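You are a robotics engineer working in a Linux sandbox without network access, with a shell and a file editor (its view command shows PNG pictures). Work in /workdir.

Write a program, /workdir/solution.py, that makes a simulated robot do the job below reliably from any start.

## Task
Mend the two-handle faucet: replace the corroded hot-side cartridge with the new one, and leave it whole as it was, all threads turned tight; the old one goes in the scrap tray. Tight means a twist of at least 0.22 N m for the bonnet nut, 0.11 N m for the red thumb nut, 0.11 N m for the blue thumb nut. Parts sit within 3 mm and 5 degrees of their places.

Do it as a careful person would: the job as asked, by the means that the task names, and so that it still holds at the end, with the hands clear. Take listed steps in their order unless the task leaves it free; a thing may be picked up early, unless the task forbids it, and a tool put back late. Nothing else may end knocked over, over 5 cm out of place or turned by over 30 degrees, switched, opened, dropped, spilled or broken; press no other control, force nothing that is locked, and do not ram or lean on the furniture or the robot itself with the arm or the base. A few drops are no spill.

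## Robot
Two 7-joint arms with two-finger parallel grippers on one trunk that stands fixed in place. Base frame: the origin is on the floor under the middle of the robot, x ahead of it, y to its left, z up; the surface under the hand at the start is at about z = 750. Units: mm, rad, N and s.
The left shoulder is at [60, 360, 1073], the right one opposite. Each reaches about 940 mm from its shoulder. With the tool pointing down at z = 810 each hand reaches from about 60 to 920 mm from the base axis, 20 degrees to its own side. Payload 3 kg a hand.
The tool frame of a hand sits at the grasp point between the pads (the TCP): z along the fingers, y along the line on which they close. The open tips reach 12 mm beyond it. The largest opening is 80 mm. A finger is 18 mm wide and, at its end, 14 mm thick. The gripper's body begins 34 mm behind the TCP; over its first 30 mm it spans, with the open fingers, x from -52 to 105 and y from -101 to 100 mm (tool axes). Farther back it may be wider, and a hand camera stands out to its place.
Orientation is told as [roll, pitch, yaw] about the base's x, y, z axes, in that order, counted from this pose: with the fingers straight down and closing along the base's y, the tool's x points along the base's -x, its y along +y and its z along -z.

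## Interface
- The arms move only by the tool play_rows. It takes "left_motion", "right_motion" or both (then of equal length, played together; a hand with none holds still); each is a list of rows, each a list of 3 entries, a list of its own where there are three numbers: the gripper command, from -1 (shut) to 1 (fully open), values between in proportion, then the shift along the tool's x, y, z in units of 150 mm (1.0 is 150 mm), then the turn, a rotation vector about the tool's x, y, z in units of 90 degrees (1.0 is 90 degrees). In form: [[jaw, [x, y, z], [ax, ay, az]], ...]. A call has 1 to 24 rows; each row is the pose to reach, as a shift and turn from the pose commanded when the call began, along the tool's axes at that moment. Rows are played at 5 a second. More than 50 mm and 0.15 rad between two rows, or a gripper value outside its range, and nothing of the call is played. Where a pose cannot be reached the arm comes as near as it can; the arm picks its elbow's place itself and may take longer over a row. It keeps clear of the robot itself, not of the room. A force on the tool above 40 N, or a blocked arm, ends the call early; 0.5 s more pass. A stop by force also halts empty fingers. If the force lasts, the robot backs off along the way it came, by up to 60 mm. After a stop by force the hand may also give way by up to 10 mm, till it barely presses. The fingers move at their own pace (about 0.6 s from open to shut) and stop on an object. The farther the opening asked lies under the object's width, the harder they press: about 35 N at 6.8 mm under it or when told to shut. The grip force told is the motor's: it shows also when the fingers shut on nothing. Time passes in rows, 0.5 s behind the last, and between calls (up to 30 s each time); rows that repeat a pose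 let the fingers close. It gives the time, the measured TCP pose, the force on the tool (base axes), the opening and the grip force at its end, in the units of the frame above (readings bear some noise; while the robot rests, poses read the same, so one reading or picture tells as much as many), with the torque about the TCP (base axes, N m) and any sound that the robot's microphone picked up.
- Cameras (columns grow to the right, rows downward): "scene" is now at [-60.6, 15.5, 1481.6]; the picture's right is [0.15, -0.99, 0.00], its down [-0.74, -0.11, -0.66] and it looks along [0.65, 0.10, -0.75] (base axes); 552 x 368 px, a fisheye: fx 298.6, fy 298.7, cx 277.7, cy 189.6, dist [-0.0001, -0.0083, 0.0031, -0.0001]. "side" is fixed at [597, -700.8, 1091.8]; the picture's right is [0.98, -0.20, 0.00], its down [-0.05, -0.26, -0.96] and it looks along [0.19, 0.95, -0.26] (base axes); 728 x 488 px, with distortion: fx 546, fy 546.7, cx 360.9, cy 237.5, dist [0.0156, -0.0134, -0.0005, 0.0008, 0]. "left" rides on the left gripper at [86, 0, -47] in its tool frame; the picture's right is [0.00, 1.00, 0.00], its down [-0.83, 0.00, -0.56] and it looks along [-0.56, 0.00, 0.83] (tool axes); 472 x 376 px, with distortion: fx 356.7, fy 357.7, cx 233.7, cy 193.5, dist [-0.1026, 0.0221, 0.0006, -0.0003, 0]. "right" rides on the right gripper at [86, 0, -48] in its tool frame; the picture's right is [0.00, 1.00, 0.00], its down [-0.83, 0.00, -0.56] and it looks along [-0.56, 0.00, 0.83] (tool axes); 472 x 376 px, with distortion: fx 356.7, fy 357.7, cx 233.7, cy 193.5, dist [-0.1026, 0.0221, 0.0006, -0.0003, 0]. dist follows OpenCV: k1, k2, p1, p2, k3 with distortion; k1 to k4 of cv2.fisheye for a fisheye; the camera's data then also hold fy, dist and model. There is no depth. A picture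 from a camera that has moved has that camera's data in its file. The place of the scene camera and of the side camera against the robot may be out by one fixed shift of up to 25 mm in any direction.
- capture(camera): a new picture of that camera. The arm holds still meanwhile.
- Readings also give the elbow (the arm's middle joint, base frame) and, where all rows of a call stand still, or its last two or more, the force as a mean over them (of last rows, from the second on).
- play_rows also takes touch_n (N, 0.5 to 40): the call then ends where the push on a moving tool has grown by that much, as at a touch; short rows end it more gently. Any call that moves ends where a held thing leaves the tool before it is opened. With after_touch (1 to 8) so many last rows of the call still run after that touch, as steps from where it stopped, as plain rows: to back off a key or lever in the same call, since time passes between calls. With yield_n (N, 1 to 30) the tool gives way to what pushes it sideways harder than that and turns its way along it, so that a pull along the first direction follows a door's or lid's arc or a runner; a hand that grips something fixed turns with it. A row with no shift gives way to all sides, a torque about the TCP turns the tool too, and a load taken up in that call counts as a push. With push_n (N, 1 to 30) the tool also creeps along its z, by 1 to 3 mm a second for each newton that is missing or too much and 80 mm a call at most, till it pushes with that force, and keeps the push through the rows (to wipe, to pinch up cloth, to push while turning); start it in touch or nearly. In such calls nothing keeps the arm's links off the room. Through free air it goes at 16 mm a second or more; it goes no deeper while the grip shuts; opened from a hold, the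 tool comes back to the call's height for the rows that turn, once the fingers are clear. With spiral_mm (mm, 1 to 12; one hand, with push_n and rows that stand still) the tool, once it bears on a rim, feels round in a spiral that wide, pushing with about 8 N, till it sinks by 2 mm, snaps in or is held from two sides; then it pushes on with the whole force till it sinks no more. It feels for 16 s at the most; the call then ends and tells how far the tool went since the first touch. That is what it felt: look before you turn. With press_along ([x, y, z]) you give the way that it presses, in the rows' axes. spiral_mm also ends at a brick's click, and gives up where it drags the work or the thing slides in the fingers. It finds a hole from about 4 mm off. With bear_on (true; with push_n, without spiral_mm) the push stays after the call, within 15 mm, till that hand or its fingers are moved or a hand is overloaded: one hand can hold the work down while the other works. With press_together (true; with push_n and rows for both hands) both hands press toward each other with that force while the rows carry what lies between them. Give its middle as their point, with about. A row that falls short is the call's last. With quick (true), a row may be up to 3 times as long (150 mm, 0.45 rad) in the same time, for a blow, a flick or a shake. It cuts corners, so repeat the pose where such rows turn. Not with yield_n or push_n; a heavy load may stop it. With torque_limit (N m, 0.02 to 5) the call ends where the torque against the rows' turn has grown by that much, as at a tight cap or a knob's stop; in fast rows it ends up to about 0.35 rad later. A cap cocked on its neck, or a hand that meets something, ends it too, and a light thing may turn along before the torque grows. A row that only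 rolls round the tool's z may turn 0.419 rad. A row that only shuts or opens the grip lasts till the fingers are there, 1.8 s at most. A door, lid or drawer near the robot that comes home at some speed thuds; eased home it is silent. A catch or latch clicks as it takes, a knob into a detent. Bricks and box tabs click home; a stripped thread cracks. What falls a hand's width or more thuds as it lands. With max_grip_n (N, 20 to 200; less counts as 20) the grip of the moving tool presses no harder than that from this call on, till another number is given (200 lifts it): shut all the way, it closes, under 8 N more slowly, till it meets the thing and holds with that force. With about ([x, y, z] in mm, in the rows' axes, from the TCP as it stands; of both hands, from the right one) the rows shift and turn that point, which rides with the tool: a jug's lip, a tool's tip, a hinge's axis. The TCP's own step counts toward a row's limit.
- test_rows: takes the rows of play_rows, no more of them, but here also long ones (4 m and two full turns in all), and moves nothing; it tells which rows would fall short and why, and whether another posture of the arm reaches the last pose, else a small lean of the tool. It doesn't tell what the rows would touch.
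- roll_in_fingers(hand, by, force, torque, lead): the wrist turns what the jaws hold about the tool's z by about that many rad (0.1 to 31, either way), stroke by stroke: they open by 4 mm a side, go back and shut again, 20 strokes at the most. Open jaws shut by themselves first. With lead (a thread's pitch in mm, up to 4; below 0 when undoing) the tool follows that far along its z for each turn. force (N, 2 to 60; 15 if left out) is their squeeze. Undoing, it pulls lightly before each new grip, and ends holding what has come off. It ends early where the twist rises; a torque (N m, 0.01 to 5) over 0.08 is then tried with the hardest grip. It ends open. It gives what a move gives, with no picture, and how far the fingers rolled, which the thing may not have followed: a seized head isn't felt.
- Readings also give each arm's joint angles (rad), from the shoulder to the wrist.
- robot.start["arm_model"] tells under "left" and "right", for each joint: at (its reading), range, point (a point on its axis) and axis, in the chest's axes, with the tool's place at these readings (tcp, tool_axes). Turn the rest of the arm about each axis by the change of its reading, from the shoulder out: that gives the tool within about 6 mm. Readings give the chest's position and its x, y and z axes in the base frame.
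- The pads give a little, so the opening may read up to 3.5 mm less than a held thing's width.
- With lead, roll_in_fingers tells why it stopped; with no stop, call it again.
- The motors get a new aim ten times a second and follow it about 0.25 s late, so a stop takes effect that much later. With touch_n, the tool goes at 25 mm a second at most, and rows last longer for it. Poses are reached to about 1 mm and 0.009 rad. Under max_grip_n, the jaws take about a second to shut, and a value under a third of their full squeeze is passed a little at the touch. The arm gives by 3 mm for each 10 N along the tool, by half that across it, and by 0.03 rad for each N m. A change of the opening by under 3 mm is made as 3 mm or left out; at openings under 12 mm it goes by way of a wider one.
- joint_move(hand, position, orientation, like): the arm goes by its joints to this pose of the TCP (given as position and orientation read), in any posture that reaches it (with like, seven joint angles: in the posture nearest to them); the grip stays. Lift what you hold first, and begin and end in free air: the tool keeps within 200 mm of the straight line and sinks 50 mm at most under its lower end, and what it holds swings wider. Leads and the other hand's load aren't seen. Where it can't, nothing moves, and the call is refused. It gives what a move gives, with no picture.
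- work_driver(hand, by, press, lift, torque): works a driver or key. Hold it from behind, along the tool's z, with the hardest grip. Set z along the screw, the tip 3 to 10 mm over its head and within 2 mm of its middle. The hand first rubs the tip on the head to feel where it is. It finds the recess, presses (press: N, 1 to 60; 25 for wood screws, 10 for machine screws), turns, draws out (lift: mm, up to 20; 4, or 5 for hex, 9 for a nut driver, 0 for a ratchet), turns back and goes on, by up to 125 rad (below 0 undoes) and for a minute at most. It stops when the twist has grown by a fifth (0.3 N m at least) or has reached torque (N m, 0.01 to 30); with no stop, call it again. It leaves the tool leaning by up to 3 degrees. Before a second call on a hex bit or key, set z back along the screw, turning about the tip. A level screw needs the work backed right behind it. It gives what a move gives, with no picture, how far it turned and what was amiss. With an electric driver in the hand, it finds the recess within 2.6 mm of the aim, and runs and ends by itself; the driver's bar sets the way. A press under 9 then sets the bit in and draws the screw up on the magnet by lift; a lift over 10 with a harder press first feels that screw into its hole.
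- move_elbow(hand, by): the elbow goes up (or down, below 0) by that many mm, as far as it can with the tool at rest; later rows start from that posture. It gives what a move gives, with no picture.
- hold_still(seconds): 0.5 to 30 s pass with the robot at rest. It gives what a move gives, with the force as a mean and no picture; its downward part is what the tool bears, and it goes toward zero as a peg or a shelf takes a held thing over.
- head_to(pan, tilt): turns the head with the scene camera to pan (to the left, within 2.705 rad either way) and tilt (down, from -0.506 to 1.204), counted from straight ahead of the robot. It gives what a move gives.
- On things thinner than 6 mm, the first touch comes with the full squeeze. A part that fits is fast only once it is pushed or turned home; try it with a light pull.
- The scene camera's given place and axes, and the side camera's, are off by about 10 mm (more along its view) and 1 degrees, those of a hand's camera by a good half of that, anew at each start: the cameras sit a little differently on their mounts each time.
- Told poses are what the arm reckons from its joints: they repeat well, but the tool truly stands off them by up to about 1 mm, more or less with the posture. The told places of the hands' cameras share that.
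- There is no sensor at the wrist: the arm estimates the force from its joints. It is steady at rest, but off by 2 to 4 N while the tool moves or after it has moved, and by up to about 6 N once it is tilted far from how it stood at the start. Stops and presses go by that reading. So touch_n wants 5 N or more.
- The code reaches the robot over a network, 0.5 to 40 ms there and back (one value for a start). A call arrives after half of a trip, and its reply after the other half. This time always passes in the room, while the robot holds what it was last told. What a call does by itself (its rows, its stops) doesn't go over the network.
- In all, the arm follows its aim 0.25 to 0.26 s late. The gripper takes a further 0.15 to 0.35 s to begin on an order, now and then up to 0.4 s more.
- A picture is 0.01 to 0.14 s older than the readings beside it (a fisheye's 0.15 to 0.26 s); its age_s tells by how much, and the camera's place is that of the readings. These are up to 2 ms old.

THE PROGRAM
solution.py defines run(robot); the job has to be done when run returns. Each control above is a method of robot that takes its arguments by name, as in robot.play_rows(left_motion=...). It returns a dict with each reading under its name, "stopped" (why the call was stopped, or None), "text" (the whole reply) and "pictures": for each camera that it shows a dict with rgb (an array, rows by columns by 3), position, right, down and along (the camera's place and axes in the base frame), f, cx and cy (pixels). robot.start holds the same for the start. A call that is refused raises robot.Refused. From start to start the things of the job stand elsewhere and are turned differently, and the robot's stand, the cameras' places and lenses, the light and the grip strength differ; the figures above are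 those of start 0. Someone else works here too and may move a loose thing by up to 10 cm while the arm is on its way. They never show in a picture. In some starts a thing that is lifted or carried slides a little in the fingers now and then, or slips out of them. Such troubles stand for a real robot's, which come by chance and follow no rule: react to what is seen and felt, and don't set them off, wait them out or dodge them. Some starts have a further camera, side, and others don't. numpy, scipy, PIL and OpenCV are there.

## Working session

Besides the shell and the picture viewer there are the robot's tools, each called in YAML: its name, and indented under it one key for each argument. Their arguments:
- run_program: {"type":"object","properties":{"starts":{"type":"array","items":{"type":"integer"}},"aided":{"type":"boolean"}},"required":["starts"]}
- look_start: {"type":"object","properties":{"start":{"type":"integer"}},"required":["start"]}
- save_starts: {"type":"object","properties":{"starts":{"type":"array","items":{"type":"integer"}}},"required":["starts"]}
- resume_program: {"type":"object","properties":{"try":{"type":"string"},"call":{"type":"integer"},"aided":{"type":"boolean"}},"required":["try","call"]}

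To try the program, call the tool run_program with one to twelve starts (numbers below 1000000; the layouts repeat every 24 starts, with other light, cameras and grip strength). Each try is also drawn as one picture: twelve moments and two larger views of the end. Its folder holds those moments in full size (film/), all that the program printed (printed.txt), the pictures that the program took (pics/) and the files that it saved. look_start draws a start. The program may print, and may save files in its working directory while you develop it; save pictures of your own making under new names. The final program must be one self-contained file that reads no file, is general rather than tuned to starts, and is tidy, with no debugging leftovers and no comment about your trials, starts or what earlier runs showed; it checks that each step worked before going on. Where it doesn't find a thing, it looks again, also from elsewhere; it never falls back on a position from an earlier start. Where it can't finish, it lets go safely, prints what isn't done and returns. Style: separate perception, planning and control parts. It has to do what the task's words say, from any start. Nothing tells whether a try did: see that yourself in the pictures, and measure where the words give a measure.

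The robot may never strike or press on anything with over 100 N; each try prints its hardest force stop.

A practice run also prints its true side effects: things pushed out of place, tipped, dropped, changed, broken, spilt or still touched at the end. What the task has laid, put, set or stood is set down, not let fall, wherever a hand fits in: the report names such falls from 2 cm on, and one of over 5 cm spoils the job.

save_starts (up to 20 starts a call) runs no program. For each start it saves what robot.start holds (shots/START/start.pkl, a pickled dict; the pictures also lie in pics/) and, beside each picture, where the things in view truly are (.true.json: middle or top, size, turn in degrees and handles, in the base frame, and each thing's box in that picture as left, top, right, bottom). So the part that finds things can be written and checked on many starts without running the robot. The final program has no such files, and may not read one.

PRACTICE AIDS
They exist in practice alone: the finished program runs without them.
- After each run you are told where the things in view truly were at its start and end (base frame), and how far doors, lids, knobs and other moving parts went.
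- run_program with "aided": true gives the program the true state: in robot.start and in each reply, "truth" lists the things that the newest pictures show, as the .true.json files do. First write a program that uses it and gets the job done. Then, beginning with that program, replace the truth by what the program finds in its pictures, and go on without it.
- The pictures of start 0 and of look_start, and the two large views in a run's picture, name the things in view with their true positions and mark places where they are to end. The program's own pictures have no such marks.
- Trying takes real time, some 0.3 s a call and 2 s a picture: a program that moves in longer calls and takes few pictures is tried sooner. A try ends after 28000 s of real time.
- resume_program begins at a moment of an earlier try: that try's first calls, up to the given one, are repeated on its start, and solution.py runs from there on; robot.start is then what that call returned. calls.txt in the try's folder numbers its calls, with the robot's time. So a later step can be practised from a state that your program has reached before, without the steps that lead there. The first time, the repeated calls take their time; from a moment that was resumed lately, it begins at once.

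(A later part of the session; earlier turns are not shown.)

```bash
cd /workdir; cat > tab.py <<'E'
import pickle,json,glob,numpy as np
for s in range(24):
    d=pickle.load(open(f'shots/{s}/start.pkl','rb'))
    T={}
    for f in glob.glob(f'shots/{s}/pics/*.true.json'):
        for t in json.load(open(f))['things']:
            T[(t['name'],tuple(t.get('centre',t.get('top'))))]=t
    print('==',s,list(d['pictures']),d['left_position'],d['right_position'],d['left_orientation'],d['right_orientation'],d['chest position'],d['head pan, tilt'],[ (round(p['f']),p['rgb'].shape[:2]) for p in d['pictures'].values()])
    for k,t in sorted(T.items()):
        if 'inside' in k[0]: continue
        print('    ',k[0],k[1],t['size'],t['yaw'],t.get('foot_top_z'))
E
python3 tab.py
```

```text
== 0 ['scene', 'right', 'left', 'side'] [540.2, 257.8, 1113.0] [526.6, -177.7, 1133.0] [0.0, 0.0, -0.002] [0.0, 0.0, 0.0] [-0.0, 0.1, 1073.0] [0.148, 0.852] [(299, (368, 552)), (357, (376, 472)), (357, (376, 472)), (546, (488, 728))]
     blue thumb nut (773.0, -42.0, 874.0) [22.0, 22.0, 17.0] -90.0 [866.0, 883.0]
     faucet handle (773.0, -42.0, 852.0) [44.0, 44.0, 27.0] -90.0 [839.0, 866.0]
     faucet handle (773.0, 162.0, 852.0) [44.0, 44.0, 27.0] -90.0 [839.0, 866.0]
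     new cartridge (773.0, 296.0, 790.0) [24.0, 24.0, 73.0] -3.0 [754.0, 827.0]
     red thumb nut (773.0, 162.0, 874.0) [22.0, 22.0, 17.0] -90.0 [866.0, 883.0]
     scrap tray (740.0, -180.0, 761.0) [130.0, 130.0, 22.0] -90.0 [750.0, 772.0]
     spares dish (773.0, 296.0, 757.0) [100.0, 100.0, 14.0] -93.0 [750.0, 764.0]
     trim cover (773.0, -42.0, 818.0) [49.0, 49.0, 33.0] -90.0 [802.0, 835.0]
     trim cover (773.0, 162.0, 818.0) [49.0, 49.0, 33.0] -90.0 [802.0, 835.0]
     two-handle faucet (730.0, 60.0, 816.0) [300.0, 196.0, 131.0] -90.0 [750.0, 881.0]
== 1 ['scene', 'right', 'left', 'side'] [611.7, 297.5, 1081.9] [510.7, -192.4, 1140.3] [0.0, 0.0, 0.0] [0.0, 0.0, 0.0] [0.1, 0.0, 1073.0] [-0.29, 0.785] [(299, (368, 552)), (357, (376, 472)), (357, (376, 472)), (573, (488, 728))]
     blue thumb nut (773.0, -42.0, 874.0) [22.0, 22.0, 17.0] -90.0 [866.0, 883.0]
     faucet handle (773.0, -42.0, 852.0) [44.0, 44.0, 27.0] -90.0 [839.0, 866.0]
     faucet handle (773.0, 162.0, 852.0) [44.0, 44.0, 27.0] -90.0 [839.0, 866.0]
     new cartridge (746.0, 286.0, 790.0) [24.0, 24.0, 73.0] -5.0 [754.0, 827.0]
     red thumb nut (773.0, 162.0, 874.0) [22.0, 22.0, 17.0] -90.0 [866.0, 883.0]
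     scrap tray (740.0, -180.0, 761.0) [130.0, 130.0, 22.0] -90.0 [750.0, 772.0]
     spares dish (746.0, 286.0, 757.0) [100.0, 100.0, 14.0] -95.0 [750.0, 764.0]
     trim cover (773.0, -42.0, 818.0) [49.0, 49.0, 33.0] -90.0 [802.0, 835.0]
     trim cover (773.0, 162.0, 818.0) [49.0, 49.0, 33.0] -90.0 [802.0, 835.0]
     two-handle faucet (730.0, 60.0, 816.0) [300.0, 196.0, 131.0] -90.0 [750.0, 881.0]
== 2 ['scene', 'right', 'left', 'side'] [517.9, 199.0, 1117.2] [510.7, -254.8, 1058.4] [0.002, 0.0, -0.002] [0.0, 0.002, 0.002] [0.1, -0.2, 1073.2] [-0.375, 0.782] [(299, (368, 552)), (357, (376, 472)), (357, (376, 472)), (662, (488, 728))]
     blue thumb nut (773.0, -42.0, 874.0) [22.0, 22.0, 17.0] -90.0 [866.0, 883.0]
     faucet handle (773.0, -42.0, 852.0) [44.0, 44.0, 27.0] -90.0 [839.0, 866.0]
     faucet handle (773.0, 162.0, 852.0) [44.0, 44.0, 27.0] -90.0 [839.0, 866.0]
     new cartridge (771.0, 292.0, 790.0) [24.0, 24.0, 73.0] -1.0 [754.0, 827.0]
     red thumb nut (773.0, 162.0, 874.0) [22.0, 22.0, 17.0] -90.0 [866.0, 883.0]
     scrap tray (740.0, -180.0, 761.0) [130.0, 130.0, 22.0] -90.0 [750.0, 772.0]
     trim cover (773.0, -42.0, 818.0) [49.0, 49.0, 33.0] -90.0 [802.0, 835.0]
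     trim cover (773.0, 162.0, 818.0) [49.0, 49.0, 33.0] -90.0 [802.0, 835.0]
     two-handle faucet (730.0, 60.0, 816.0) [300.0, 196.0, 131.0] -90.0 [750.0, 881.0]
== 3 ['scene', 'right', 'left', 'side'] [531.7, 186.5, 1061.0] [563.4, -227.6, 1085.2] [0.0, 0.0, 0.002] [0.0, 0.0, 0.0] [0.0, 0.1, 1072.9] [0.075, 0.815] [(299, (368, 552)), (357, (376, 472)), (357, (376, 472)), (662, (488, 728))]
     blue thumb nut (773.0, -42.0, 874.0) [22.0, 22.0, 17.0] -90.0 [866.0, 883.0]
     faucet handle (773.0, -42.0, 852.0) [44.0, 44.0, 27.0] -90.0 [839.0, 866.0]
     faucet handle (773.0, 162.0, 852.0) [44.0, 44.0, 27.0] -90.0 [839.0, 866.0]
     new cartridge (758.0, 302.0, 790.0) [24.0, 24.0, 73.0] 28.0 [754.0, 827.0]
     red thumb nut (773.0, 162.0, 874.0) [22.0, 22.0, 17.0] -90.0 [866.0, 883.0]
     scrap tray (740.0, -180.0, 761.0) [130.0, 130.0, 22.0] -90.0 [750.0, 772.0]
     spares dish (758.0, 302.0, 757.0) [100.0, 100.0, 14.0] -62.0 [750.0, 764.0]
     trim cover (773.0, -42.0, 818.0) [49.0, 49.0, 33.0] -90.0 [802.0, 835.0]
     trim cover (773.0, 162.0, 818.0) [49.0, 49.0, 33.0] -90.0 [802.0, 835.0]
     two-handle faucet (730.0, 60.0, 816.0) [300.0, 196.0, 131.0] -90.0 [750.0, 881.0]
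== 4 ['scene', 'right', 'left', 'side'] [499.3, 225.8, 1088.2] [631.2, -205.9, 1134.7] [0.0, 0.0, 0.0] [0.0, 0.0, 0.0] [0.0, 0.0, 1073.0] [0.349, 0.799] [(299, (368, 552)), (357, (376, 472)), (357, (376, 472)), (662, (488, 728))]
     blue thumb nut (773.0, -42.0, 874.0) [22.0, 22.0, 17.0] -90.0 [866.0, 883.0]
     faucet handle (773.0, -42.0, 852.0) [44.0, 44.0, 27.0] -90.0 [839.0, 866.0]
     faucet handle (773.0, 162.0, 852.0) [44.0, 44.0, 27.0] -90.0 [839.0, 866.0]
     new cartridge (760.0, 301.0, 790.0) [24.0, 24.0, 73.0] -31.0 [754.0, 827.0]
     red thumb nut (773.0, 162.0, 874.0) [22.0, 22.0, 17.0] -90.0 [866.0, 883.0]
     scrap tray (740.0, -180.0, 761.0) [130.0, 130.0, 22.0] -90.0 [750.0, 772.0]
     spares dish (760.0, 301.0, 757.0) [100.0, 100.0, 14.0] -121.0 [750.0, 764.0]
     trim cover (773.0, -42.0, 818.0) [49.0, 49.0, 33.0] -90.0 [802.0, 835.0]
     trim cover (773.0, 162.0, 818.0) [49.0, 49.0, 33.0] -90.0 [802.0, 835.0]
     two-handle faucet (730.0, 60.0, 816.0) [300.0, 196.0, 131.0] -90.0 [750.0, 881.0]
== 5 ['scene', 'right', 'left', 'side'] [525.8, 334.7, 1083.7] [626.2, -243.5, 1112.4] [0.002, 0.002, 0.0] [0.0, 0.0, 0.0] [0.1, -0.1, 1072.9] [0.145, 0.874] [(299, (368, 552)), (357, (376, 472)), (357, (376, 472)), (662, (488, 728))]
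     blue thumb nut (773.0, 8.0, 874.0) [22.0, 22.0, 17.0] -90.0 [866.0, 883.0]
     faucet handle (773.0, 8.0, 852.0) [44.0, 44.0, 27.0] -90.0 [839.0, 866.0]
     faucet handle (773.0, 212.0, 852.0) [44.0, 44.0, 27.0] -90.0 [839.0, 866.0]
     new cartridge (771.0, 354.0, 790.0) [24.0, 24.0, 73.0] -15.0 [754.0, 827.0]
     red thumb nut (773.0, 212.0, 874.0) [22.0, 22.0, 17.0] -90.0 [866.0, 883.0]
     scrap tray (740.0, -130.0, 761.0) [130.0, 130.0, 22.0] -90.0 [750.0, 772.0]
     spares dish (771.0, 354.0, 757.0) [100.0, 100.0, 14.0] -105.0 [750.0, 764.0]
     trim cover (773.0, 8.0, 818.0) [49.0, 49.0, 33.0] -90.0 [802.0, 835.0]
     trim cover (773.0, 212.0, 818.0) [49.0, 49.0, 33.0] -90.0 [802.0, 835.0]
     two-handle faucet (730.0, 110.0, 816.0) [300.0, 196.0, 131.0] -90.0 [750.0, 881.0]
== 6 ['scene', 'right', 'left', 'side'] [498.3, 190.3, 1118.8] [542.3, -177.3, 1127.2] [-0.002, 0.004, 0.0] [0.0, 0.0, 0.0] [-0.1, -0.1, 1073.1] [0.136, 0.831] [(299, (368, 552)), (357, (376, 472)), (357, (376, 472)), (539, (488, 728))]
     blue thumb nut (773.0, -42.0, 874.0) [22.0, 22.0, 17.0] -90.0 [866.0, 883.0]
     faucet handle (773.0, -42.0, 852.0) [44.0, 44.0, 27.0] -90.0 [839.0, 866.0]
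     faucet handle (773.0, 162.0, 852.0) [44.0, 44.0, 27.0] -90.0 [839.0, 866.0]
     new cartridge (766.0, 306.0, 790.0) [24.0, 24.0, 73.0] -3.0 [754.0, 827.0]
     red thumb nut (773.0, 162.0, 874.0) [22.0, 22.0, 17.0] -90.0 [866.0, 883.0]
     scrap tray (740.0, -180.0, 761.0) [130.0, 130.0, 22.0] -90.0 [750.0, 772.0]
     trim cover (773.0, -42.0, 818.0) [49.0, 49.0, 33.0] -90.0 [802.0, 835.0]
     trim cover (773.0, 162.0, 818.0) [49.0, 49.0, 33.0] -90.0 [802.0, 835.0]
     two-handle faucet (730.0, 60.0, 816.0) [300.0, 196.0, 131.0] -90.0 [750.0, 881.0]
== 7 ['scene', 'right', 'left', 'side'] [523.7, 179.8, 1103.7] [550.3, -281.9, 1090.1] [0.0, 0.0, 0.0] [0.0, -0.002, 0.0] [0.0, 0.0, 1073.0] [0.185, 0.867] [(299, (368, 552)), (357, (376, 472)), (357, (376, 472)), (662, (488, 728))]
     blue thumb nut (773.0, -42.0, 874.0) [22.0, 22.0, 17.0] -90.0 [866.0, 883.0]
     faucet handle (773.0, -42.0, 852.0) [44.0, 44.0, 27.0] -90.0 [839.0, 866.0]
     faucet handle (773.0, 162.0, 852.0) [44.0, 44.0, 27.0] -90.0 [839.0, 866.0]
     new cartridge (760.0, 294.0, 790.0) [24.0, 24.0, 73.0] 0.0 [754.0, 827.0]
     red thumb nut (773.0, 162.0, 874.0) [22.0, 22.0, 17.0] -90.0 [866.0, 883.0]
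     scrap tray (740.0, -180.0, 761.0) [130.0, 130.0, 22.0] -90.0 [750.0, 772.0]
     spares dish (760.0, 294.0, 757.0) [100.0, 100.0, 14.0] -90.0 [750.0, 764.0]
     trim cover (773.0, -42.0, 818.0) [49.0, 49.0, 33.0] -90.0 [802.0, 835.0]
     trim cover (773.0, 162.0, 818.0) [49.0, 49.0, 33.0] -90.0 [802.0, 835.0]
     two-handle faucet (730.0, 60.0, 816.0) [300.0, 196.0, 131.0] -90.0 [750.0, 881.0]
== 8 ['scene', 'right', 'left', 'side'] [623.6, 208.7, 1111.9] [576.1, -309.9, 1102.8] [0.0, -0.002, 0.002] [0.0, 0.0, 0.0] [0.2, -0.1, 1073.1] [-0.175, 0.808] [(299, (368, 552)), (357, (376, 472)), (357, (376, 472)), (626, (488, 728))]
     blue thumb nut (773.0, -92.0, 874.0) [22.0, 22.0, 17.0] -90.0 [866.0, 883.0]
     faucet handle (773.0, -92.0, 852.0) [44.0, 44.0, 27.0] -90.0 [839.0, 866.0]
     faucet handle (773.0, 112.0, 852.0) [44.0, 44.0, 27.0] -90.0 [839.0, 866.0]
     new cartridge (752.0, 248.0, 790.0) [24.0, 24.0, 73.0] 7.0 [754.0, 827.0]
     red thumb nut (773.0, 112.0, 874.0) [22.0, 22.0, 17.0] -90.0 [866.0, 883.0]
     scrap tray (740.0, -230.0, 761.0) [130.0, 130.0, 22.0] -90.0 [750.0, 772.0]
     spares dish (752.0, 248.0, 757.0) [100.0, 100.0, 14.0] -83.0 [750.0, 764.0]
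     trim cover (773.0, -92.0, 818.0) [49.0, 49.0, 33.0] -90.0 [802.0, 835.0]
     trim cover (773.0, 112.0, 818.0) [49.0, 49.0, 33.0] -90.0 [802.0, 835.0]
     two-handle faucet (730.0, 10.0, 816.0) [300.0, 196.0, 131.0] -90.0 [750.0, 881.0]
== 9 ['scene', 'right', 'left', 'side'] [520.1, 221.1, 1110.5] [552.8, -268.2, 1119.9] [0.0, 0.0, 0.0] [0.0, 0.0, 0.0] [0.1, 0.0, 1073.1] [0.021, 0.663] [(299, (368, 552)), (357, (376, 472)), (357, (376, 472)), (601, (488, 728))]
     blue thumb nut (773.0, -42.0, 874.0) [22.0, 22.0, 17.0] -90.0 [866.0, 883.0]
     faucet handle (773.0, -42.0, 852.0) [44.0, 44.0, 27.0] -90.0 [839.0, 866.0]
     faucet handle (773.0, 162.0, 852.0) [44.0, 44.0, 27.0] -90.0 [839.0, 866.0]
     new cartridge (752.0, 284.0, 790.0) [24.0, 24.0, 73.0] 0.0 [754.0, 827.0]
     red thumb nut (773.0, 162.0, 874.0) [22.0, 22.0, 17.0] -90.0 [866.0, 883.0]
     scrap tray (740.0, -180.0, 761.0) [130.0, 130.0, 22.0] -90.0 [750.0, 772.0]
     spares dish (752.0, 284.0, 757.0) [100.0, 100.0, 14.0] -90.0 [750.0, 764.0]
     trim cover (773.0, -42.0, 818.0) [49.0, 49.0, 33.0] -90.0 [802.0, 835.0]
     trim cover (773.0, 162.0, 818.0) [49.0, 49.0, 33.0] -90.0 [802.0, 835.0]
     two-handle faucet (730.0, 60.0, 816.0) [300.0, 196.0, 131.0] -90.0 [750.0, 881.0]
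== 10 ['scene', 'right', 'left', 'side'] [574.6, 215.1, 1073.7] [514.1, -223.1, 1125.0] [0.0, 0.0, 0.0] [0.0, 0.0, 0.0] [0.0, 0.1, 1072.8] [0.021, 0.794] [(299, (368, 552)), (357, (376, 472)), (357, (376, 472)), (657, (488, 728))]
     blue thumb nut (773.0, -42.0, 874.0) [22.0, 22.0, 17.0] -90.0 [866.0, 883.0]
     faucet handle (773.0, -42.0, 852.0) [44.0, 44.0, 27.0] -90.0 [839.0, 866.0]
     faucet handle (773.0, 162.0, 852.0) [44.0, 44.0, 27.0] -90.0 [839.0, 866.0]
     new cartridge (772.0, 308.0, 790.0) [24.0, 24.0, 73.0] 28.0 [754.0, 827.0]
     red thumb nut (773.0, 162.0, 874.0) [22.0, 22.0, 17.0] -90.0 [866.0, 883.0]
     scrap tray (740.0, -180.0, 761.0) [130.0, 130.0, 22.0] -90.0 [750.0, 772.0]
     spares dish (772.0, 308.0, 757.0) [100.0, 100.0, 14.0] -62.0 [750.0, 764.0]
     trim cover (773.0, -42.0, 818.0) [49.0, 49.0, 33.0] -90.0 [802.0, 835.0]
     trim cover (773.0, 162.0, 818.0) [49.0, 49.0, 33.0] -90.0 [802.0, 835.0]
     two-handle faucet (730.0, 60.0, 816.0) [300.0, 196.0, 131.0] -90.0 [750.0, 881.0]
== 11 ['scene', 'right', 'left', 'side'] [513.4, 381.6, 1057.7] [641.4, -183.5, 1045.1] [0.004, 0.002, -0.002] [0.0, 0.0, 0.002] [-0.0, -0.1, 1072.7] [-0.166, 0.379] [(299, (368, 552)), (357, (376, 472)), (357, (376, 472)), (662, (488, 728))]
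     blue thumb nut (773.0, 58.0, 874.0) [22.0, 22.0, 17.0] -90.0 [866.0, 883.0]
     faucet handle (773.0, 58.0, 852.0) [44.0, 44.0, 27.0] -90.0 [839.0, 866.0]
     faucet handle (773.0, 262.0, 852.0) [44.0, 44.0, 27.0] -90.0 [839.0, 866.0]
     new cartridge (758.0, 413.0, 790.0) [24.0, 24.0, 73.0] -32.0 [754.0, 827.0]
     red thumb nut (773.0, 262.0, 874.0) [22.0, 22.0, 17.0] -90.0 [866.0, 883.0]
     scrap tray (740.0, -80.0, 761.0) [130.0, 130.0, 22.0] -90.0 [750.0, 772.0]
     spares dish (758.0, 413.0, 757.0) [100.0, 100.0, 14.0] -122.0 [750.0, 764.0]
     trim cover (773.0, 58.0, 818.0) [49.0, 49.0, 33.0] -90.0 [802.0, 835.0]
     trim cover (773.0, 262.0, 818.0) [49.0, 49.0, 33.0] -90.0 [802.0, 835.0]
     two-handle faucet (730.0, 160.0, 816.0) [300.0, 196.0, 131.0] -90.0 [750.0, 881.0]
== 12 ['scene', 'right', 'left', 'side'] [493.3, 256.6, 1108.8] [659.3, -222.6, 1139.1] [0.0, -0.002, -0.002] [0.002, 0.0, 0.0] [0.1, -0.2, 1073.0] [-0.248, 0.848] [(299, (368, 552)), (357, (376, 472)), (357, (376, 472)), (662, (488, 728))]
     blue thumb nut (773.0, -42.0, 874.0) [22.0, 22.0, 17.0] -90.0 [866.0, 883.0]
     faucet handle (773.0, -42.0, 852.0) [44.0, 44.0, 27.0] -90.0 [839.0, 866.0]
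     faucet handle (773.0, 162.0, 852.0) [44.0, 44.0, 27.0] -90.0 [839.0, 866.0]
     new cartridge (750.0, 297.0, 790.0) [24.0, 24.0, 73.0] -9.0 [754.0, 827.0]
     red thumb nut (773.0, 162.0, 874.0) [22.0, 22.0, 17.0] -90.0 [866.0, 883.0]
     scrap tray (740.0, -180.0, 761.0) [130.0, 130.0, 22.0] -90.0 [750.0, 772.0]
     spares dish (750.0, 297.0, 757.0) [100.0, 100.0, 14.0] -99.0 [750.0, 764.0]
     trim cover (773.0, -42.0, 818.0) [49.0, 49.0, 33.0] -90.0 [802.0, 835.0]
     trim cover (773.0, 162.0, 818.0) [49.0, 49.0, 33.0] -90.0 [802.0, 835.0]
     two-handle faucet (730.0, 60.0, 816.0) [300.0, 196.0, 131.0] -90.0 [750.0, 881.0]
== 13 ['scene', 'right', 'left', 'side'] [629.4, 262.1, 1095.1] [504.0, -150.1, 1079.1] [0.0, 0.0, 0.0] [0.0, 0.0, 0.0] [0.1, 0.1, 1073.2] [0.452, 0.389] [(299, (368, 552)), (357, (376, 472)), (357, (376, 472)), (662, (488, 728))]
     blue thumb nut (773.0, -42.0, 874.0) [22.0, 22.0, 17.0] -90.0 [866.0, 883.0]
     faucet handle (773.0, -42.0, 852.0) [44.0, 44.0, 27.0] -90.0 [839.0, 866.0]
     faucet handle (773.0, 162.0, 852.0) [44.0, 44.0, 27.0] -90.0 [839.0, 866.0]
     new cartridge (764.0, 313.0, 790.0) [24.0, 24.0, 73.0] 19.0 [754.0, 827.0]
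     red thumb nut (773.0, 162.0, 874.0) [22.0, 22.0, 17.0] -90.0 [866.0, 883.0]
     scrap tray (740.0, -180.0, 761.0) [130.0, 130.0, 22.0] -90.0 [750.0, 772.0]
     spares dish (764.0, 313.0, 757.0) [100.0, 100.0, 14.0] -71.0 [750.0, 764.0]
     trim cover (773.0, -42.0, 818.0) [49.0, 49.0, 33.0] -90.0 [802.0, 835.0]
     trim cover (773.0, 162.0, 818.0) [49.0, 49.0, 33.0] -90.0 [802.0, 835.0]
     two-handle faucet (730.0, 60.0, 816.0) [300.0, 196.0, 131.0] -90.0 [750.0, 881.0]
== 14 ['scene', 'right', 'left', 'side'] [563.2, 205.3, 1072.7] [550.0, -222.5, 1063.7] [0.0, 0.0, 0.0] [0.0, 0.002, 0.0] [-0.2, -0.1, 1072.9] [0.183, 0.607] [(299, (368, 552)), (357, (376, 472)), (357, (376, 472)), (662, (488, 728))]
     blue thumb nut (773.0, -42.0, 874.0) [22.0, 22.0, 17.0] -90.0 [866.0, 883.0]
     faucet handle (773.0, -42.0, 852.0) [44.0, 44.0, 27.0] -90.0 [839.0, 866.0]
     faucet handle (773.0, 162.0, 852.0) [44.0, 44.0, 27.0] -90.0 [839.0, 866.0]
     new cartridge (750.0, 315.0, 790.0) [24.0, 24.0, 73.0] 4.0 [754.0, 827.0]
     red thumb nut (773.0, 162.0, 874.0) [22.0, 22.0, 17.0] -90.0 [866.0, 883.0]
     scrap tray (740.0, -180.0, 761.0) [130.0, 130.0, 22.0] -90.0 [750.0, 772.0]
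     spares dish (750.0, 315.0, 757.0) [100.0, 100.0, 14.0] -86.0 [750.0, 764.0]
     trim cover (773.0, -42.0, 818.0) [49.0, 49.0, 33.0] -90.0 [802.0, 835.0]
     trim cover (773.0, 162.0, 818.0) [49.0, 49.0, 33.0] -90.0 [802.0, 835.0]
     two-handle faucet (730.0, 60.0, 816.0) [300.0, 196.0, 131.0] -90.0 [750.0, 881.0]
== 15 ['scene', 'right', 'left', 'side'] [640.6, 237.6, 1103.4] [466.7, -219.8, 1079.3] [0.0, -0.002, 0.0] [0.0, 0.0, 0.0] [-0.1, 0.0, 1073.1] [0.483, 0.845] [(299, (368, 552)), (357, (376, 472)), (357, (376, 472)), (662, (488, 728))]
     blue thumb nut (773.0, -42.0, 874.0) [22.0, 22.0, 17.0] -90.0 [866.0, 883.0]
     faucet handle (773.0, -42.0, 852.0) [44.0, 44.0, 27.0] -90.0 [839.0, 866.0]
     faucet handle (773.0, 162.0, 852.0) [44.0, 44.0, 27.0] -90.0 [839.0, 866.0]
     new cartridge (780.0, 313.0, 790.0) [24.0, 24.0, 73.0] 13.0 [754.0, 827.0]
     red thumb nut (773.0, 162.0, 874.0) [22.0, 22.0, 17.0] -90.0 [866.0, 883.0]
     scrap tray (740.0, -180.0, 761.0) [130.0, 130.0, 22.0] -90.0 [750.0, 772.0]
     spares dish (780.0, 313.0, 757.0) [100.0, 100.0, 14.0] -77.0 [750.0, 764.0]
     trim cover (773.0, -42.0, 818.0) [49.0, 49.0, 33.0] -90.0 [802.0, 835.0]
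     trim cover (773.0, 162.0, 818.0) [49.0, 49.0, 33.0] -90.0 [802.0, 835.0]
     two-handle faucet (730.0, 60.0, 816.0) [300.0, 196.0, 131.0] -90.0 [750.0, 881.0]
== 16 ['scene', 'right', 'left', 'side'] [517.5, 278.9, 1088.2] [473.4, -212.7, 1044.3] [0.0, 0.0, 0.002] [0.0, 0.0, 0.0] [0.1, -0.3, 1072.9] [-0.108, 0.696] [(299, (368, 552)), (357, (376, 472)), (357, (376, 472)), (662, (488, 728))]
     blue thumb nut (773.0, -42.0, 874.0) [22.0, 22.0, 17.0] -90.0 [866.0, 883.0]
     faucet handle (773.0, -42.0, 852.0) [44.0, 44.0, 27.0] -90.0 [839.0, 866.0]
     faucet handle (773.0, 162.0, 852.0) [44.0, 44.0, 27.0] -90.0 [839.0, 866.0]
     new cartridge (751.0, 283.0, 790.0) [24.0, 24.0, 73.0] -3.0 [754.0, 827.0]
     red thumb nut (773.0, 162.0, 874.0) [22.0, 22.0, 17.0] -90.0 [866.0, 883.0]
     scrap tray (740.0, -180.0, 761.0) [130.0, 130.0, 22.0] -90.0 [750.0, 772.0]
     spares dish (751.0, 283.0, 757.0) [100.0, 100.0, 14.0] -93.0 [750.0, 764.0]
     trim cover (773.0, -42.0, 818.0) [49.0, 49.0, 33.0] -90.0 [802.0, 835.0]
     trim cover (773.0, 162.0, 818.0) [49.0, 49.0, 33.0] -90.0 [802.0, 835.0]
     two-handle faucet (730.0, 60.0, 816.0) [300.0, 196.0, 131.0] -90.0 [750.0, 881.0]
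== 17 ['scene', 'right', 'left', 'side'] [551.0, 215.4, 1084.5] [509.1, -193.9, 1114.6] [0.0, 0.002, 0.002] [0.0, 0.002, -0.002] [0.1, -0.0, 1073.1] [0.251, 0.822] [(299, (368, 552)), (357, (376, 472)), (357, (376, 472)), (662, (488, 728))]
     blue thumb nut (773.0, -42.0, 874.0) [22.0, 22.0, 17.0] -90.0 [866.0, 883.0]
     faucet handle (773.0, -42.0, 852.0) [44.0, 44.0, 27.0] -90.0 [839.0, 866.0]
     faucet handle (773.0, 162.0, 852.0) [44.0, 44.0, 27.0] -90.0 [839.0, 866.0]
     new cartridge (754.0, 308.0, 790.0) [24.0, 24.0, 73.0] 11.0 [754.0, 827.0]
     red thumb nut (773.0, 162.0, 874.0) [22.0, 22.0, 17.0] -90.0 [866.0, 883.0]
     scrap tray (740.0, -180.0, 761.0) [130.0, 130.0, 22.0] -90.0 [750.0, 772.0]
     spares dish (754.0, 308.0, 757.0) [100.0, 100.0, 14.0] -79.0 [750.0, 764.0]
     trim cover (773.0, -42.0, 818.0) [49.0, 49.0, 33.0] -90.0 [802.0, 835.0]
     trim cover (773.0, 162.0, 818.0) [49.0, 49.0, 33.0] -90.0 [802.0, 835.0]
     two-handle faucet (730.0, 60.0, 816.0) [300.0, 196.0, 131.0] -90.0 [750.0, 881.0]
== 18 ['scene', 'right', 'left', 'side'] [603.4, 217.6, 1068.0] [520.1, -172.9, 1081.5] [0.002, 0.0, -0.003] [0.0, -0.002, 0.002] [-0.0, 0.0, 1073.0] [0.204, 0.492] [(299, (368, 552)), (357, (376, 472)), (357, (376, 472)), (662, (488, 728))]
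     blue thumb nut (773.0, -42.0, 874.0) [22.0, 22.0, 17.0] -90.0 [866.0, 883.0]
     faucet handle (773.0, -42.0, 852.0) [44.0, 44.0, 27.0] -90.0 [839.0, 866.0]
     faucet handle (773.0, 162.0, 852.0) [44.0, 44.0, 27.0] -90.0 [839.0, 866.0]
     new cartridge (769.0, 304.0, 790.0) [24.0, 24.0, 73.0] 27.0 [754.0, 827.0]
     red thumb nut (773.0, 162.0, 874.0) [22.0, 22.0, 17.0] -90.0 [866.0, 883.0]
     scrap tray (740.0, -180.0, 761.0) [130.0, 130.0, 22.0] -90.0 [750.0, 772.0]
     spares dish (769.0, 304.0, 757.0) [100.0, 100.0, 14.0] -63.0 [750.0, 764.0]
     trim cover (773.0, -42.0, 818.0) [49.0, 49.0, 33.0] -90.0 [802.0, 835.0]
     trim cover (773.0, 162.0, 818.0) [49.0, 49.0, 33.0] -90.0 [802.0, 835.0]
     two-handle faucet (730.0, 60.0, 816.0) [300.0, 196.0, 131.0] -90.0 [750.0, 881.0]
== 19 ['scene', 'right', 'left', 'side'] [596.5, 240.3, 1041.0] [612.1, -227.2, 1122.7] [0.0, 0.0, 0.0] [0.0, 0.0, 0.0] [-0.1, -0.0, 1072.9] [0.105, 0.902] [(299, (368, 552)), (357, (376, 472)), (357, (376, 472)), (662, (488, 728))]
     blue thumb nut (773.0, -92.0, 874.0) [22.0, 22.0, 17.0] -90.0 [866.0, 883.0]
     faucet handle (773.0, -92.0, 852.0) [44.0, 44.0, 27.0] -90.0 [839.0, 866.0]
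     faucet handle (773.0, 112.0, 852.0) [44.0, 44.0, 27.0] -90.0 [839.0, 866.0]
     new cartridge (756.0, 235.0, 790.0) [24.0, 24.0, 73.0] 3.0 [754.0, 827.0]
     red thumb nut (773.0, 112.0, 874.0) [22.0, 22.0, 17.0] -90.0 [866.0, 883.0]
     scrap tray (740.0, -230.0, 761.0) [130.0, 130.0, 22.0] -90.0 [750.0, 772.0]
     spares dish (756.0, 235.0, 757.0) [100.0, 100.0, 14.0] -87.0 [750.0, 764.0]
     trim cover (773.0, -92.0, 818.0) [49.0, 49.0, 33.0] -90.0 [802.0, 835.0]
     trim cover (773.0, 112.0, 818.0) [49.0, 49.0, 33.0] -90.0 [802.0, 835.0]
     two-handle faucet (730.0, 10.0, 816.0) [300.0, 196.0, 131.0] -90.0 [750.0, 881.0]
== 20 ['scene', 'right', 'left', 'side'] [540.5, 192.7, 1063.6] [644.6, -271.7, 1052.5] [0.0, -0.002, -0.002] [0.002, 0.0, -0.003] [0.0, 0.0, 1073.0] [-0.356, 0.653] [(299, (368, 552)), (357, (376, 472)), (357, (376, 472)), (662, (488, 728))]
     blue thumb nut (773.0, -42.0, 874.0) [22.0, 22.0, 17.0] -90.0 [866.0, 883.0]
     faucet handle (773.0, -42.0, 852.0) [44.0, 44.0, 27.0] -90.0 [839.0, 866.0]
     faucet handle (773.0, 162.0, 852.0) [44.0, 44.0, 27.0] -90.0 [839.0, 866.0]
     new cartridge (770.0, 306.0, 790.0) [24.0, 24.0, 73.0] -8.0 [754.0, 827.0]
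     red thumb nut (773.0, 162.0, 874.0) [22.0, 22.0, 17.0] -90.0 [866.0, 883.0]
     scrap tray (740.0, -180.0, 761.0) [130.0, 130.0, 22.0] -90.0 [750.0, 772.0]
     spares dish (770.0, 306.0, 757.0) [100.0, 100.0, 14.0] -98.0 [750.0, 764.0]
     trim cover (773.0, -42.0, 818.0) [49.0, 49.0, 33.0] -90.0 [802.0, 835.0]
     trim cover (773.0, 162.0, 818.0) [49.0, 49.0, 33.0] -90.0 [802.0, 835.0]
     two-handle faucet (730.0, 60.0, 816.0) [300.0, 196.0, 131.0] -90.0 [750.0, 881.0]
== 21 ['scene', 'right', 'left', 'side'] [574.6, 195.5, 1083.4] [512.8, -222.4, 1104.0] [0.0, 0.0, 0.0] [0.0, 0.0, 0.0] [0.1, -0.0, 1073.0] [0.178, 0.335] [(299, (368, 552)), (357, (376, 472)), (357, (376, 472)), (662, (488, 728))]
     blue thumb nut (773.0, -92.0, 874.0) [22.0, 22.0, 17.0] -90.0 [866.0, 883.0]
     faucet handle (773.0, -92.0, 852.0) [44.0, 44.0, 27.0] -90.0 [839.0, 866.0]
     faucet handle (773.0, 112.0, 852.0) [44.0, 44.0, 27.0] -90.0 [839.0, 866.0]
     new cartridge (765.0, 255.0, 790.0) [24.0, 24.0, 73.0] -12.0 [754.0, 827.0]
     red thumb nut (773.0, 112.0, 874.0) [22.0, 22.0, 17.0] -90.0 [866.0, 883.0]
     scrap tray (740.0, -230.0, 761.0) [130.0, 130.0, 22.0] -90.0 [750.0, 772.0]
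     spares dish (765.0, 255.0, 757.0) [100.0, 100.0, 14.0] -102.0 [750.0, 764.0]
     trim cover (773.0, -92.0, 818.0) [49.0, 49.0, 33.0] -90.0 [802.0, 835.0]
     trim cover (773.0, 112.0, 818.0) [49.0, 49.0, 33.0] -90.0 [802.0, 835.0]
     two-handle faucet (730.0, 10.0, 816.0) [300.0, 196.0, 131.0] -90.0 [750.0, 881.0]
== 22 ['scene', 'right', 'left', 'side'] [636.0, 241.0, 1064.5] [492.8, -242.1, 1137.4] [0.0, 0.0, 0.0] [0.0, 0.0, 0.0] [-0.1, 0.1, 1073.0] [-0.201, 0.841] [(299, (368, 552)), (357, (376, 472)), (357, (376, 472)), (662, (488, 728))]
     blue thumb nut (773.0, -142.0, 874.0) [22.0, 22.0, 17.0] -90.0 [866.0, 883.0]
     faucet handle (773.0, -142.0, 852.0) [44.0, 44.0, 27.0] -90.0 [839.0, 866.0]
     faucet handle (773.0, 62.0, 852.0) [44.0, 44.0, 27.0] -90.0 [839.0, 866.0]
     new cartridge (766.0, 205.0, 790.0) [24.0, 24.0, 73.0] -1.0 [754.0, 827.0]
     red thumb nut (773.0, 62.0, 874.0) [22.0, 22.0, 17.0] -90.0 [866.0, 883.0]
     spares dish (766.0, 205.0, 757.0) [100.0, 100.0, 14.0] -91.0 [750.0, 764.0]
     trim cover (773.0, -142.0, 818.0) [49.0, 49.0, 33.0] -90.0 [802.0, 835.0]
     trim cover (773.0, 62.0, 818.0) [49.0, 49.0, 33.0] -90.0 [802.0, 835.0]
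     two-handle faucet (730.0, -40.0, 816.0) [300.0, 196.0, 131.0] -90.0 [750.0, 881.0]
== 23 ['scene', 'right', 'left', 'side'] [548.1, 227.1, 1106.3] [465.4, -240.1, 1111.8] [0.002, 0.0, -0.002] [-0.004, -0.002, 0.002] [0.1, -0.0, 1073.0] [-0.251, 0.572] [(299, (368, 552)), (357, (376, 472)), (357, (376, 472)), (662, (488, 728))]
     blue thumb nut (773.0, -92.0, 874.0) [22.0, 22.0, 17.0] -90.0 [866.0, 883.0]
     faucet handle (773.0, -92.0, 852.0) [44.0, 44.0, 27.0] -90.0 [839.0, 866.0]
     faucet handle (773.0, 112.0, 852.0) [44.0, 44.0, 27.0] -90.0 [839.0, 866.0]
     new cartridge (768.0, 264.0, 790.0) [24.0, 24.0, 73.0] -8.0 [754.0, 827.0]
     red thumb nut (773.0, 112.0, 874.0) [22.0, 22.0, 17.0] -90.0 [866.0, 883.0]
     spares dish (768.0, 264.0, 757.0) [100.0, 100.0, 14.0] -98.0 [750.0, 764.0]
     trim cover (773.0, -92.0, 818.0) [49.0, 49.0, 33.0] -90.0 [802.0, 835.0]
     trim cover (773.0, 112.0, 818.0) [49.0, 49.0, 33.0] -90.0 [802.0, 835.0]
     two-handle faucet (730.0, 10.0, 816.0) [300.0, 196.0, 131.0] -90.0 [750.0, 881.0]
```

```bash
cd /workdir; python3 -c "
import pickle,cv2,numpy as np
ims=[]
for s in range(24):
    d=pickle.load(open(f'shots/{s}/start.pkl','rb'))
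    im=cv2.resize(d['pictures']['scene']['rgb'][:,:,::-1],(480,320)).copy()
    cv2.putText(im,str(s),(5,25),0,1,(0,255,255),2)
    ims.append(im)
for k in range(2):
    cv2.imwrite(f'pics/scenes{k}.png',np.vstack([np.hstack(ims[12*k+i*4:12*k+i*4+4]) for i in range(3)]))
d=pickle.load(open(f'shots/0/start.pkl','rb'))
im=d['pictures']['side']['rgb'][100:450,280:728,::-1]
cv2.imwrite('pics/side0.png',cv2.resize(im,None,fx=3,fy=3,interpolation=cv2.INTER_CUBIC))
"
```

```text
(no output)
```

View /workdir/pics/scenes0.png

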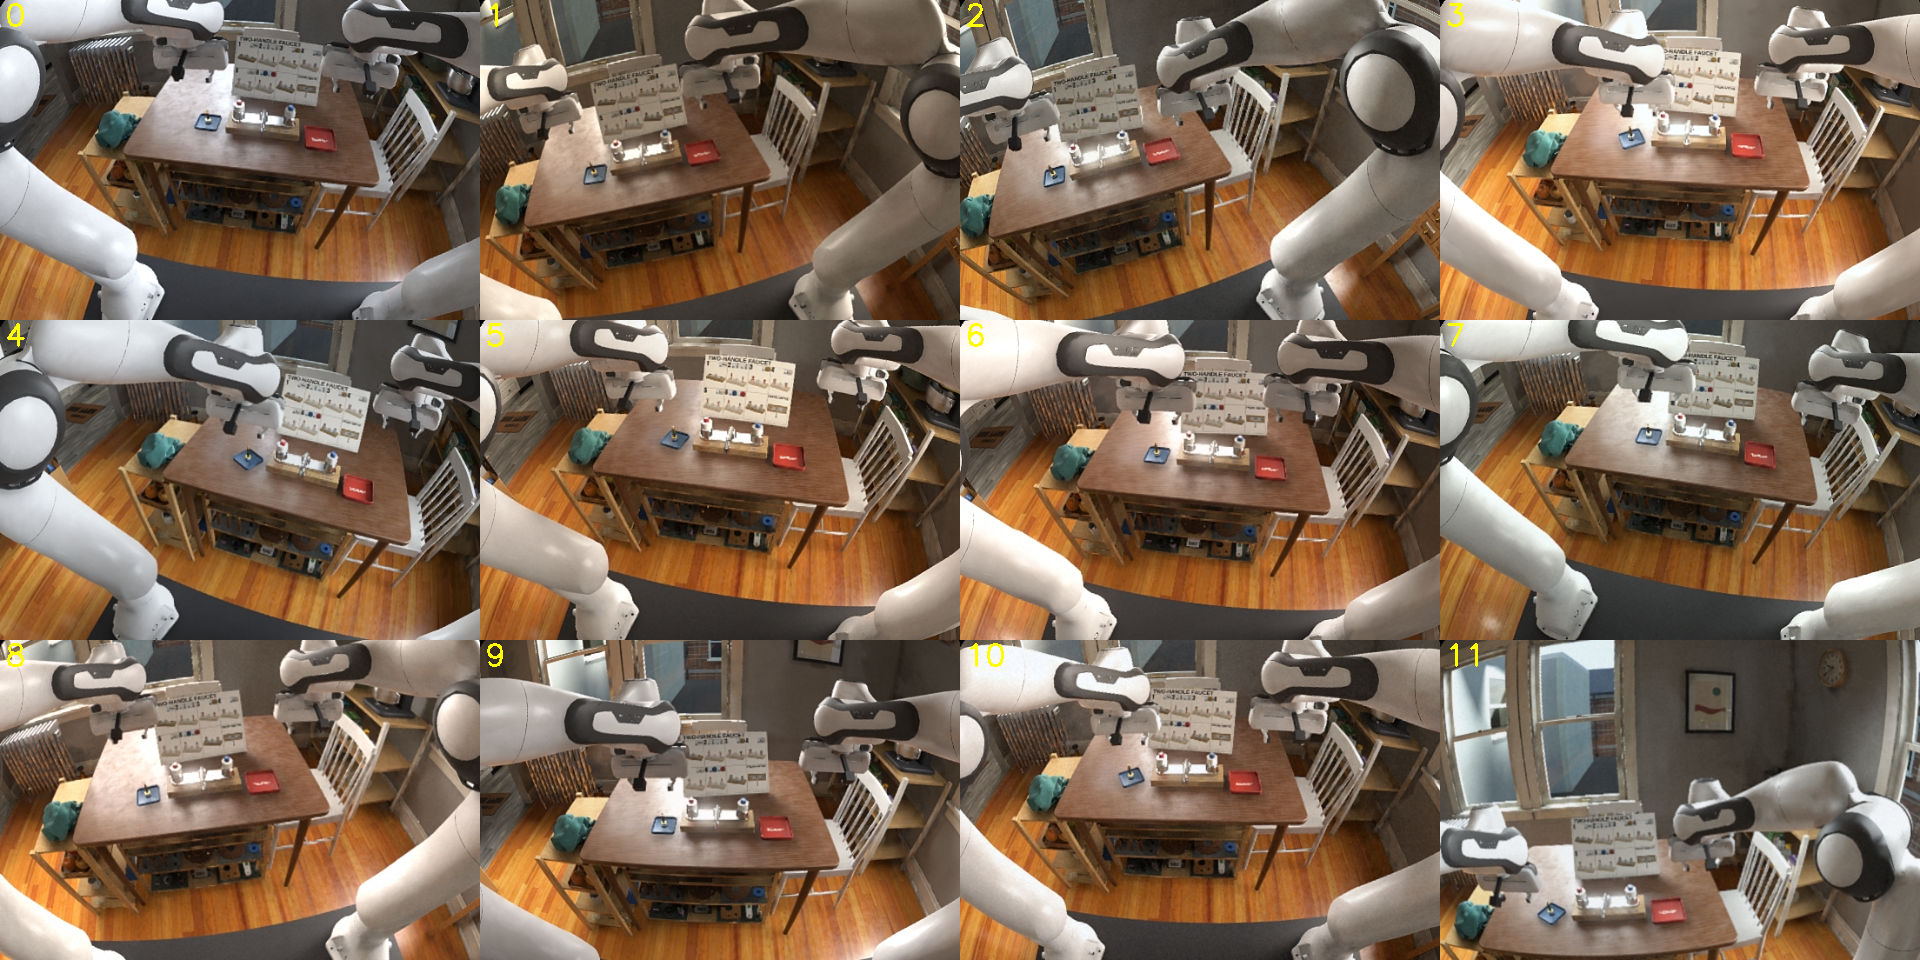

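View /workdir/pics/side0.png

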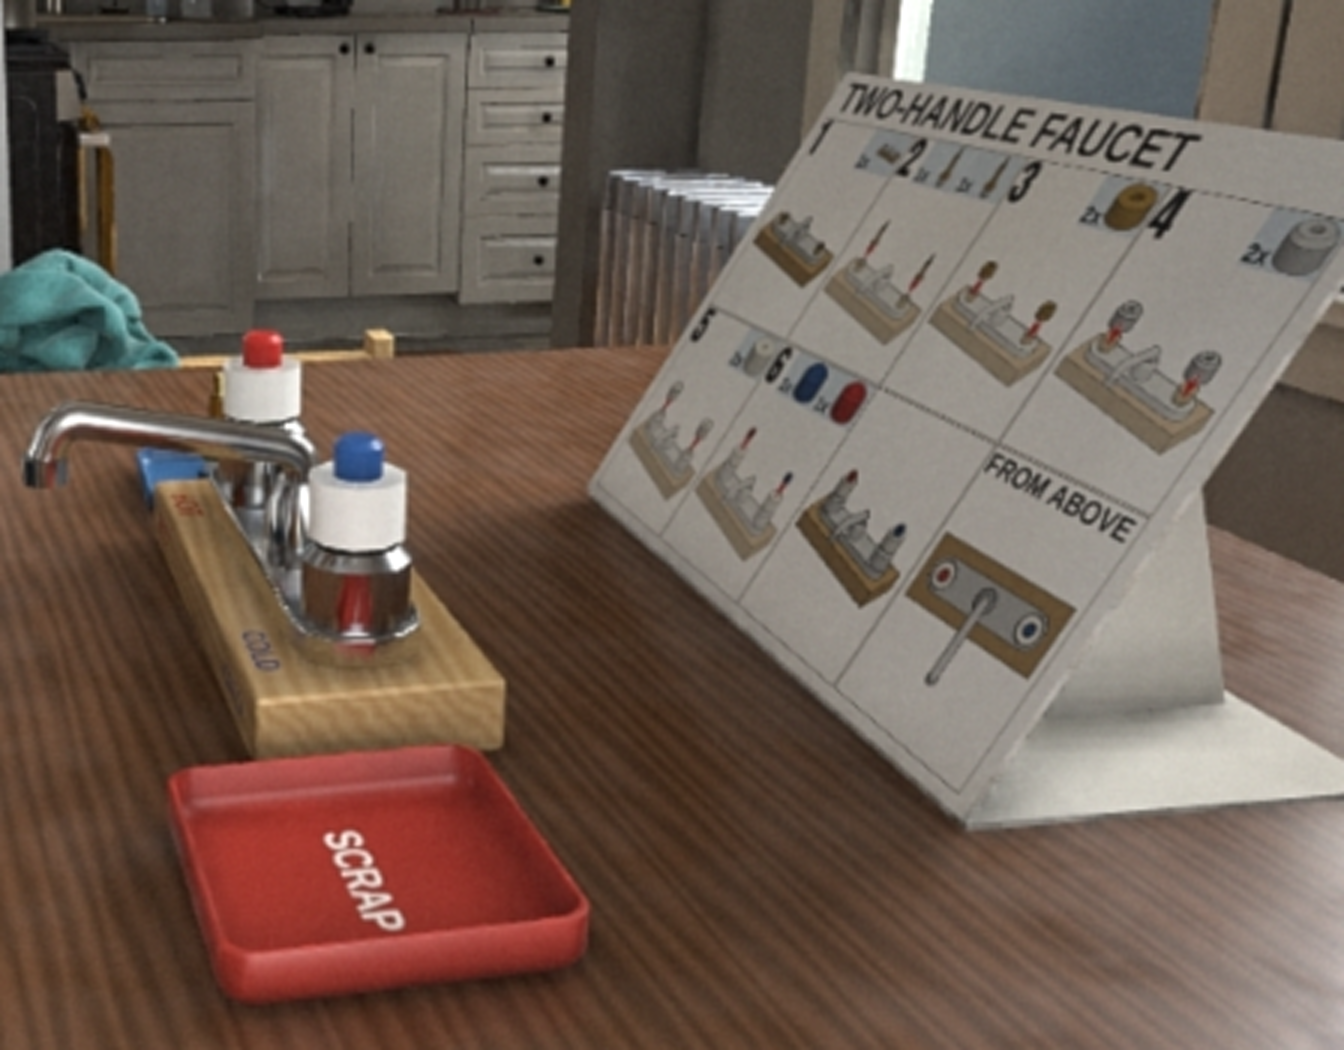

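```bash
mkdir -p /workdir/dev; cd /workdir; cat > dev/base.py <<'E'
import numpy as np, cv2, pickle, os
from scipy.spatial.transform import Rotation as Rot
R0=np.diag([-1.,1.,-1.])
def rot_of(rpy): return Rot.from_euler('xyz',rpy).as_matrix()@R0
def rpy_of(R): return Rot.from_matrix(R@R0.T).as_euler('xyz')
def down(yaw=0,pitch=0,roll=0):
    return Rot.from_euler('z',yaw).as_matrix()@Rot.from_euler('xy',[roll,pitch]).as_matrix()@R0
class Arm:
    def __init__(s,robot,side):
        s.robot=robot; s.side=side; s.take(robot.start); s.jaw=1.0 if s.gap>78 or abs(s.last[side+'_finger_force'])<3 else -1.0
        if s.jaw>0: s.jaw=min(1,s.gap/40-1)
        s.n=0
    def take(s,r):
        s.last=r; h=s.side
        s.p=np.array(r[h+'_position'],float); s.R=rot_of(r[h+'_orientation']); s.gap=r[h+'_finger_gap']
        s.F=np.array(r[h+'_ft_force']); s.M=np.array(r[h+'_moment']); s.q=r[h+'_joint angles']
        return r
    def show(s,tag=''):
        r=s.last
        ex=[l for l in r['text'].split('\n') if not l.startswith(('left_','right_','chest','head','clock'))]
        print(f"[{tag}] t={r['clock']} p={s.p} rpy={r[s.side+'_orientation']} gap={s.gap} gf={r[s.side+'_finger_force']} F={s.F} M={s.M} q={s.q} stop={r['stopped']}",ex)
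    def play(s,rows,**k):
        return s.take(s.robot.play_rows(**{s.side+'_motion':rows},**k))
    def move(s,p=None,R=None,step=40,rstep=0.14,jaw=None,hold=0,**k):
        p=s.p if p is None else np.array(p,float); R=s.R if R is None else R
        if jaw is not None: s.jaw=jaw
        while True:
            d=s.R.T@(p-s.p); w=Rot.from_matrix(s.R.T@R).as_rotvec()
            n=max(1,int(np.ceil(max(np.linalg.norm(d)/step,np.linalg.norm(w)/rstep))))
            m=min(n,24-hold)
            rows=[[s.jaw,list(d*i/n/150),list(w*i/n/(np.pi/2))] for i in range(1,m+1)]
            if m==n: rows+=[rows[-1]]*hold
            r=s.play(rows,**k)
            if m==n or r['stopped']: return r
    def grip(s,width,**k):
        s.jaw=float(np.clip(width/40-1,-1,1))
        return s.play([[s.jaw,[0,0,0],[0,0,0]]],**k)
    def snap(s,name,cam=None):
        r=s.robot.capture(camera=cam or s.side)
        pic=r['pictures'][cam or s.side]
        pickle.dump(dict(pic=pic,p=s.p,R=s.R,gap=s.gap,truth=r.get('truth')),open(name+'.pkl','wb'))
        return pic
def truth(r,name):
    return [t for t in r['truth'] if t['name']==name] if isinstance(r['truth'],list) else [t for t in r['truth']['things'] if t['name']==name]
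E
cat > dev/e1.py <<'E'
def run(robot):
    print(os.getcwd(),os.listdir('.'),os.path.exists('/workdir/dev/base.py'))
    print(robot.start.get('truth'))
    print([m for m in dir(robot) if not m.startswith('_')])
    L=Arm(robot,'left')
    r=L.move([700,130,1010],down(0,-0.45)); L.show('card'); print(r['text'], r.keys(), r['pictures'].keys()); L.snap('card1')
    L.move([780,150,990],down(0,-0.4)); L.show('card'); L.snap('card2')
    L.move([780,10,990],down(0,-0.4)); L.show('card'); L.snap('card3')
    L.move([773,162,950],down(0)); L.show('top'); L.snap('top1')
    L.move([773,162,910],down(0)); L.show('top'); L.snap('top2')
    L.move([773,162,950],down(0));
    L.move([773,296,930],down(0));
    L.move([773,296,860],down(0)); L.show('cart'); L.snap('cart1')
    L.move([773,296,860],down(-1.0)); L.show('cart'); L.snap('cart2')
    L.move([773,296,860],down(-1.57)); L.show('cart'); L.snap('cart3')
    L.move([773,296,950],down(-1.57));
    L.move([773,296,950],down(0));
    L.move([830,296,950],down(0,0.55)); L.show('cart'); L.snap('cart4')
E
cat dev/base.py dev/e1.py > solution.py
```

```text
(no output)
```

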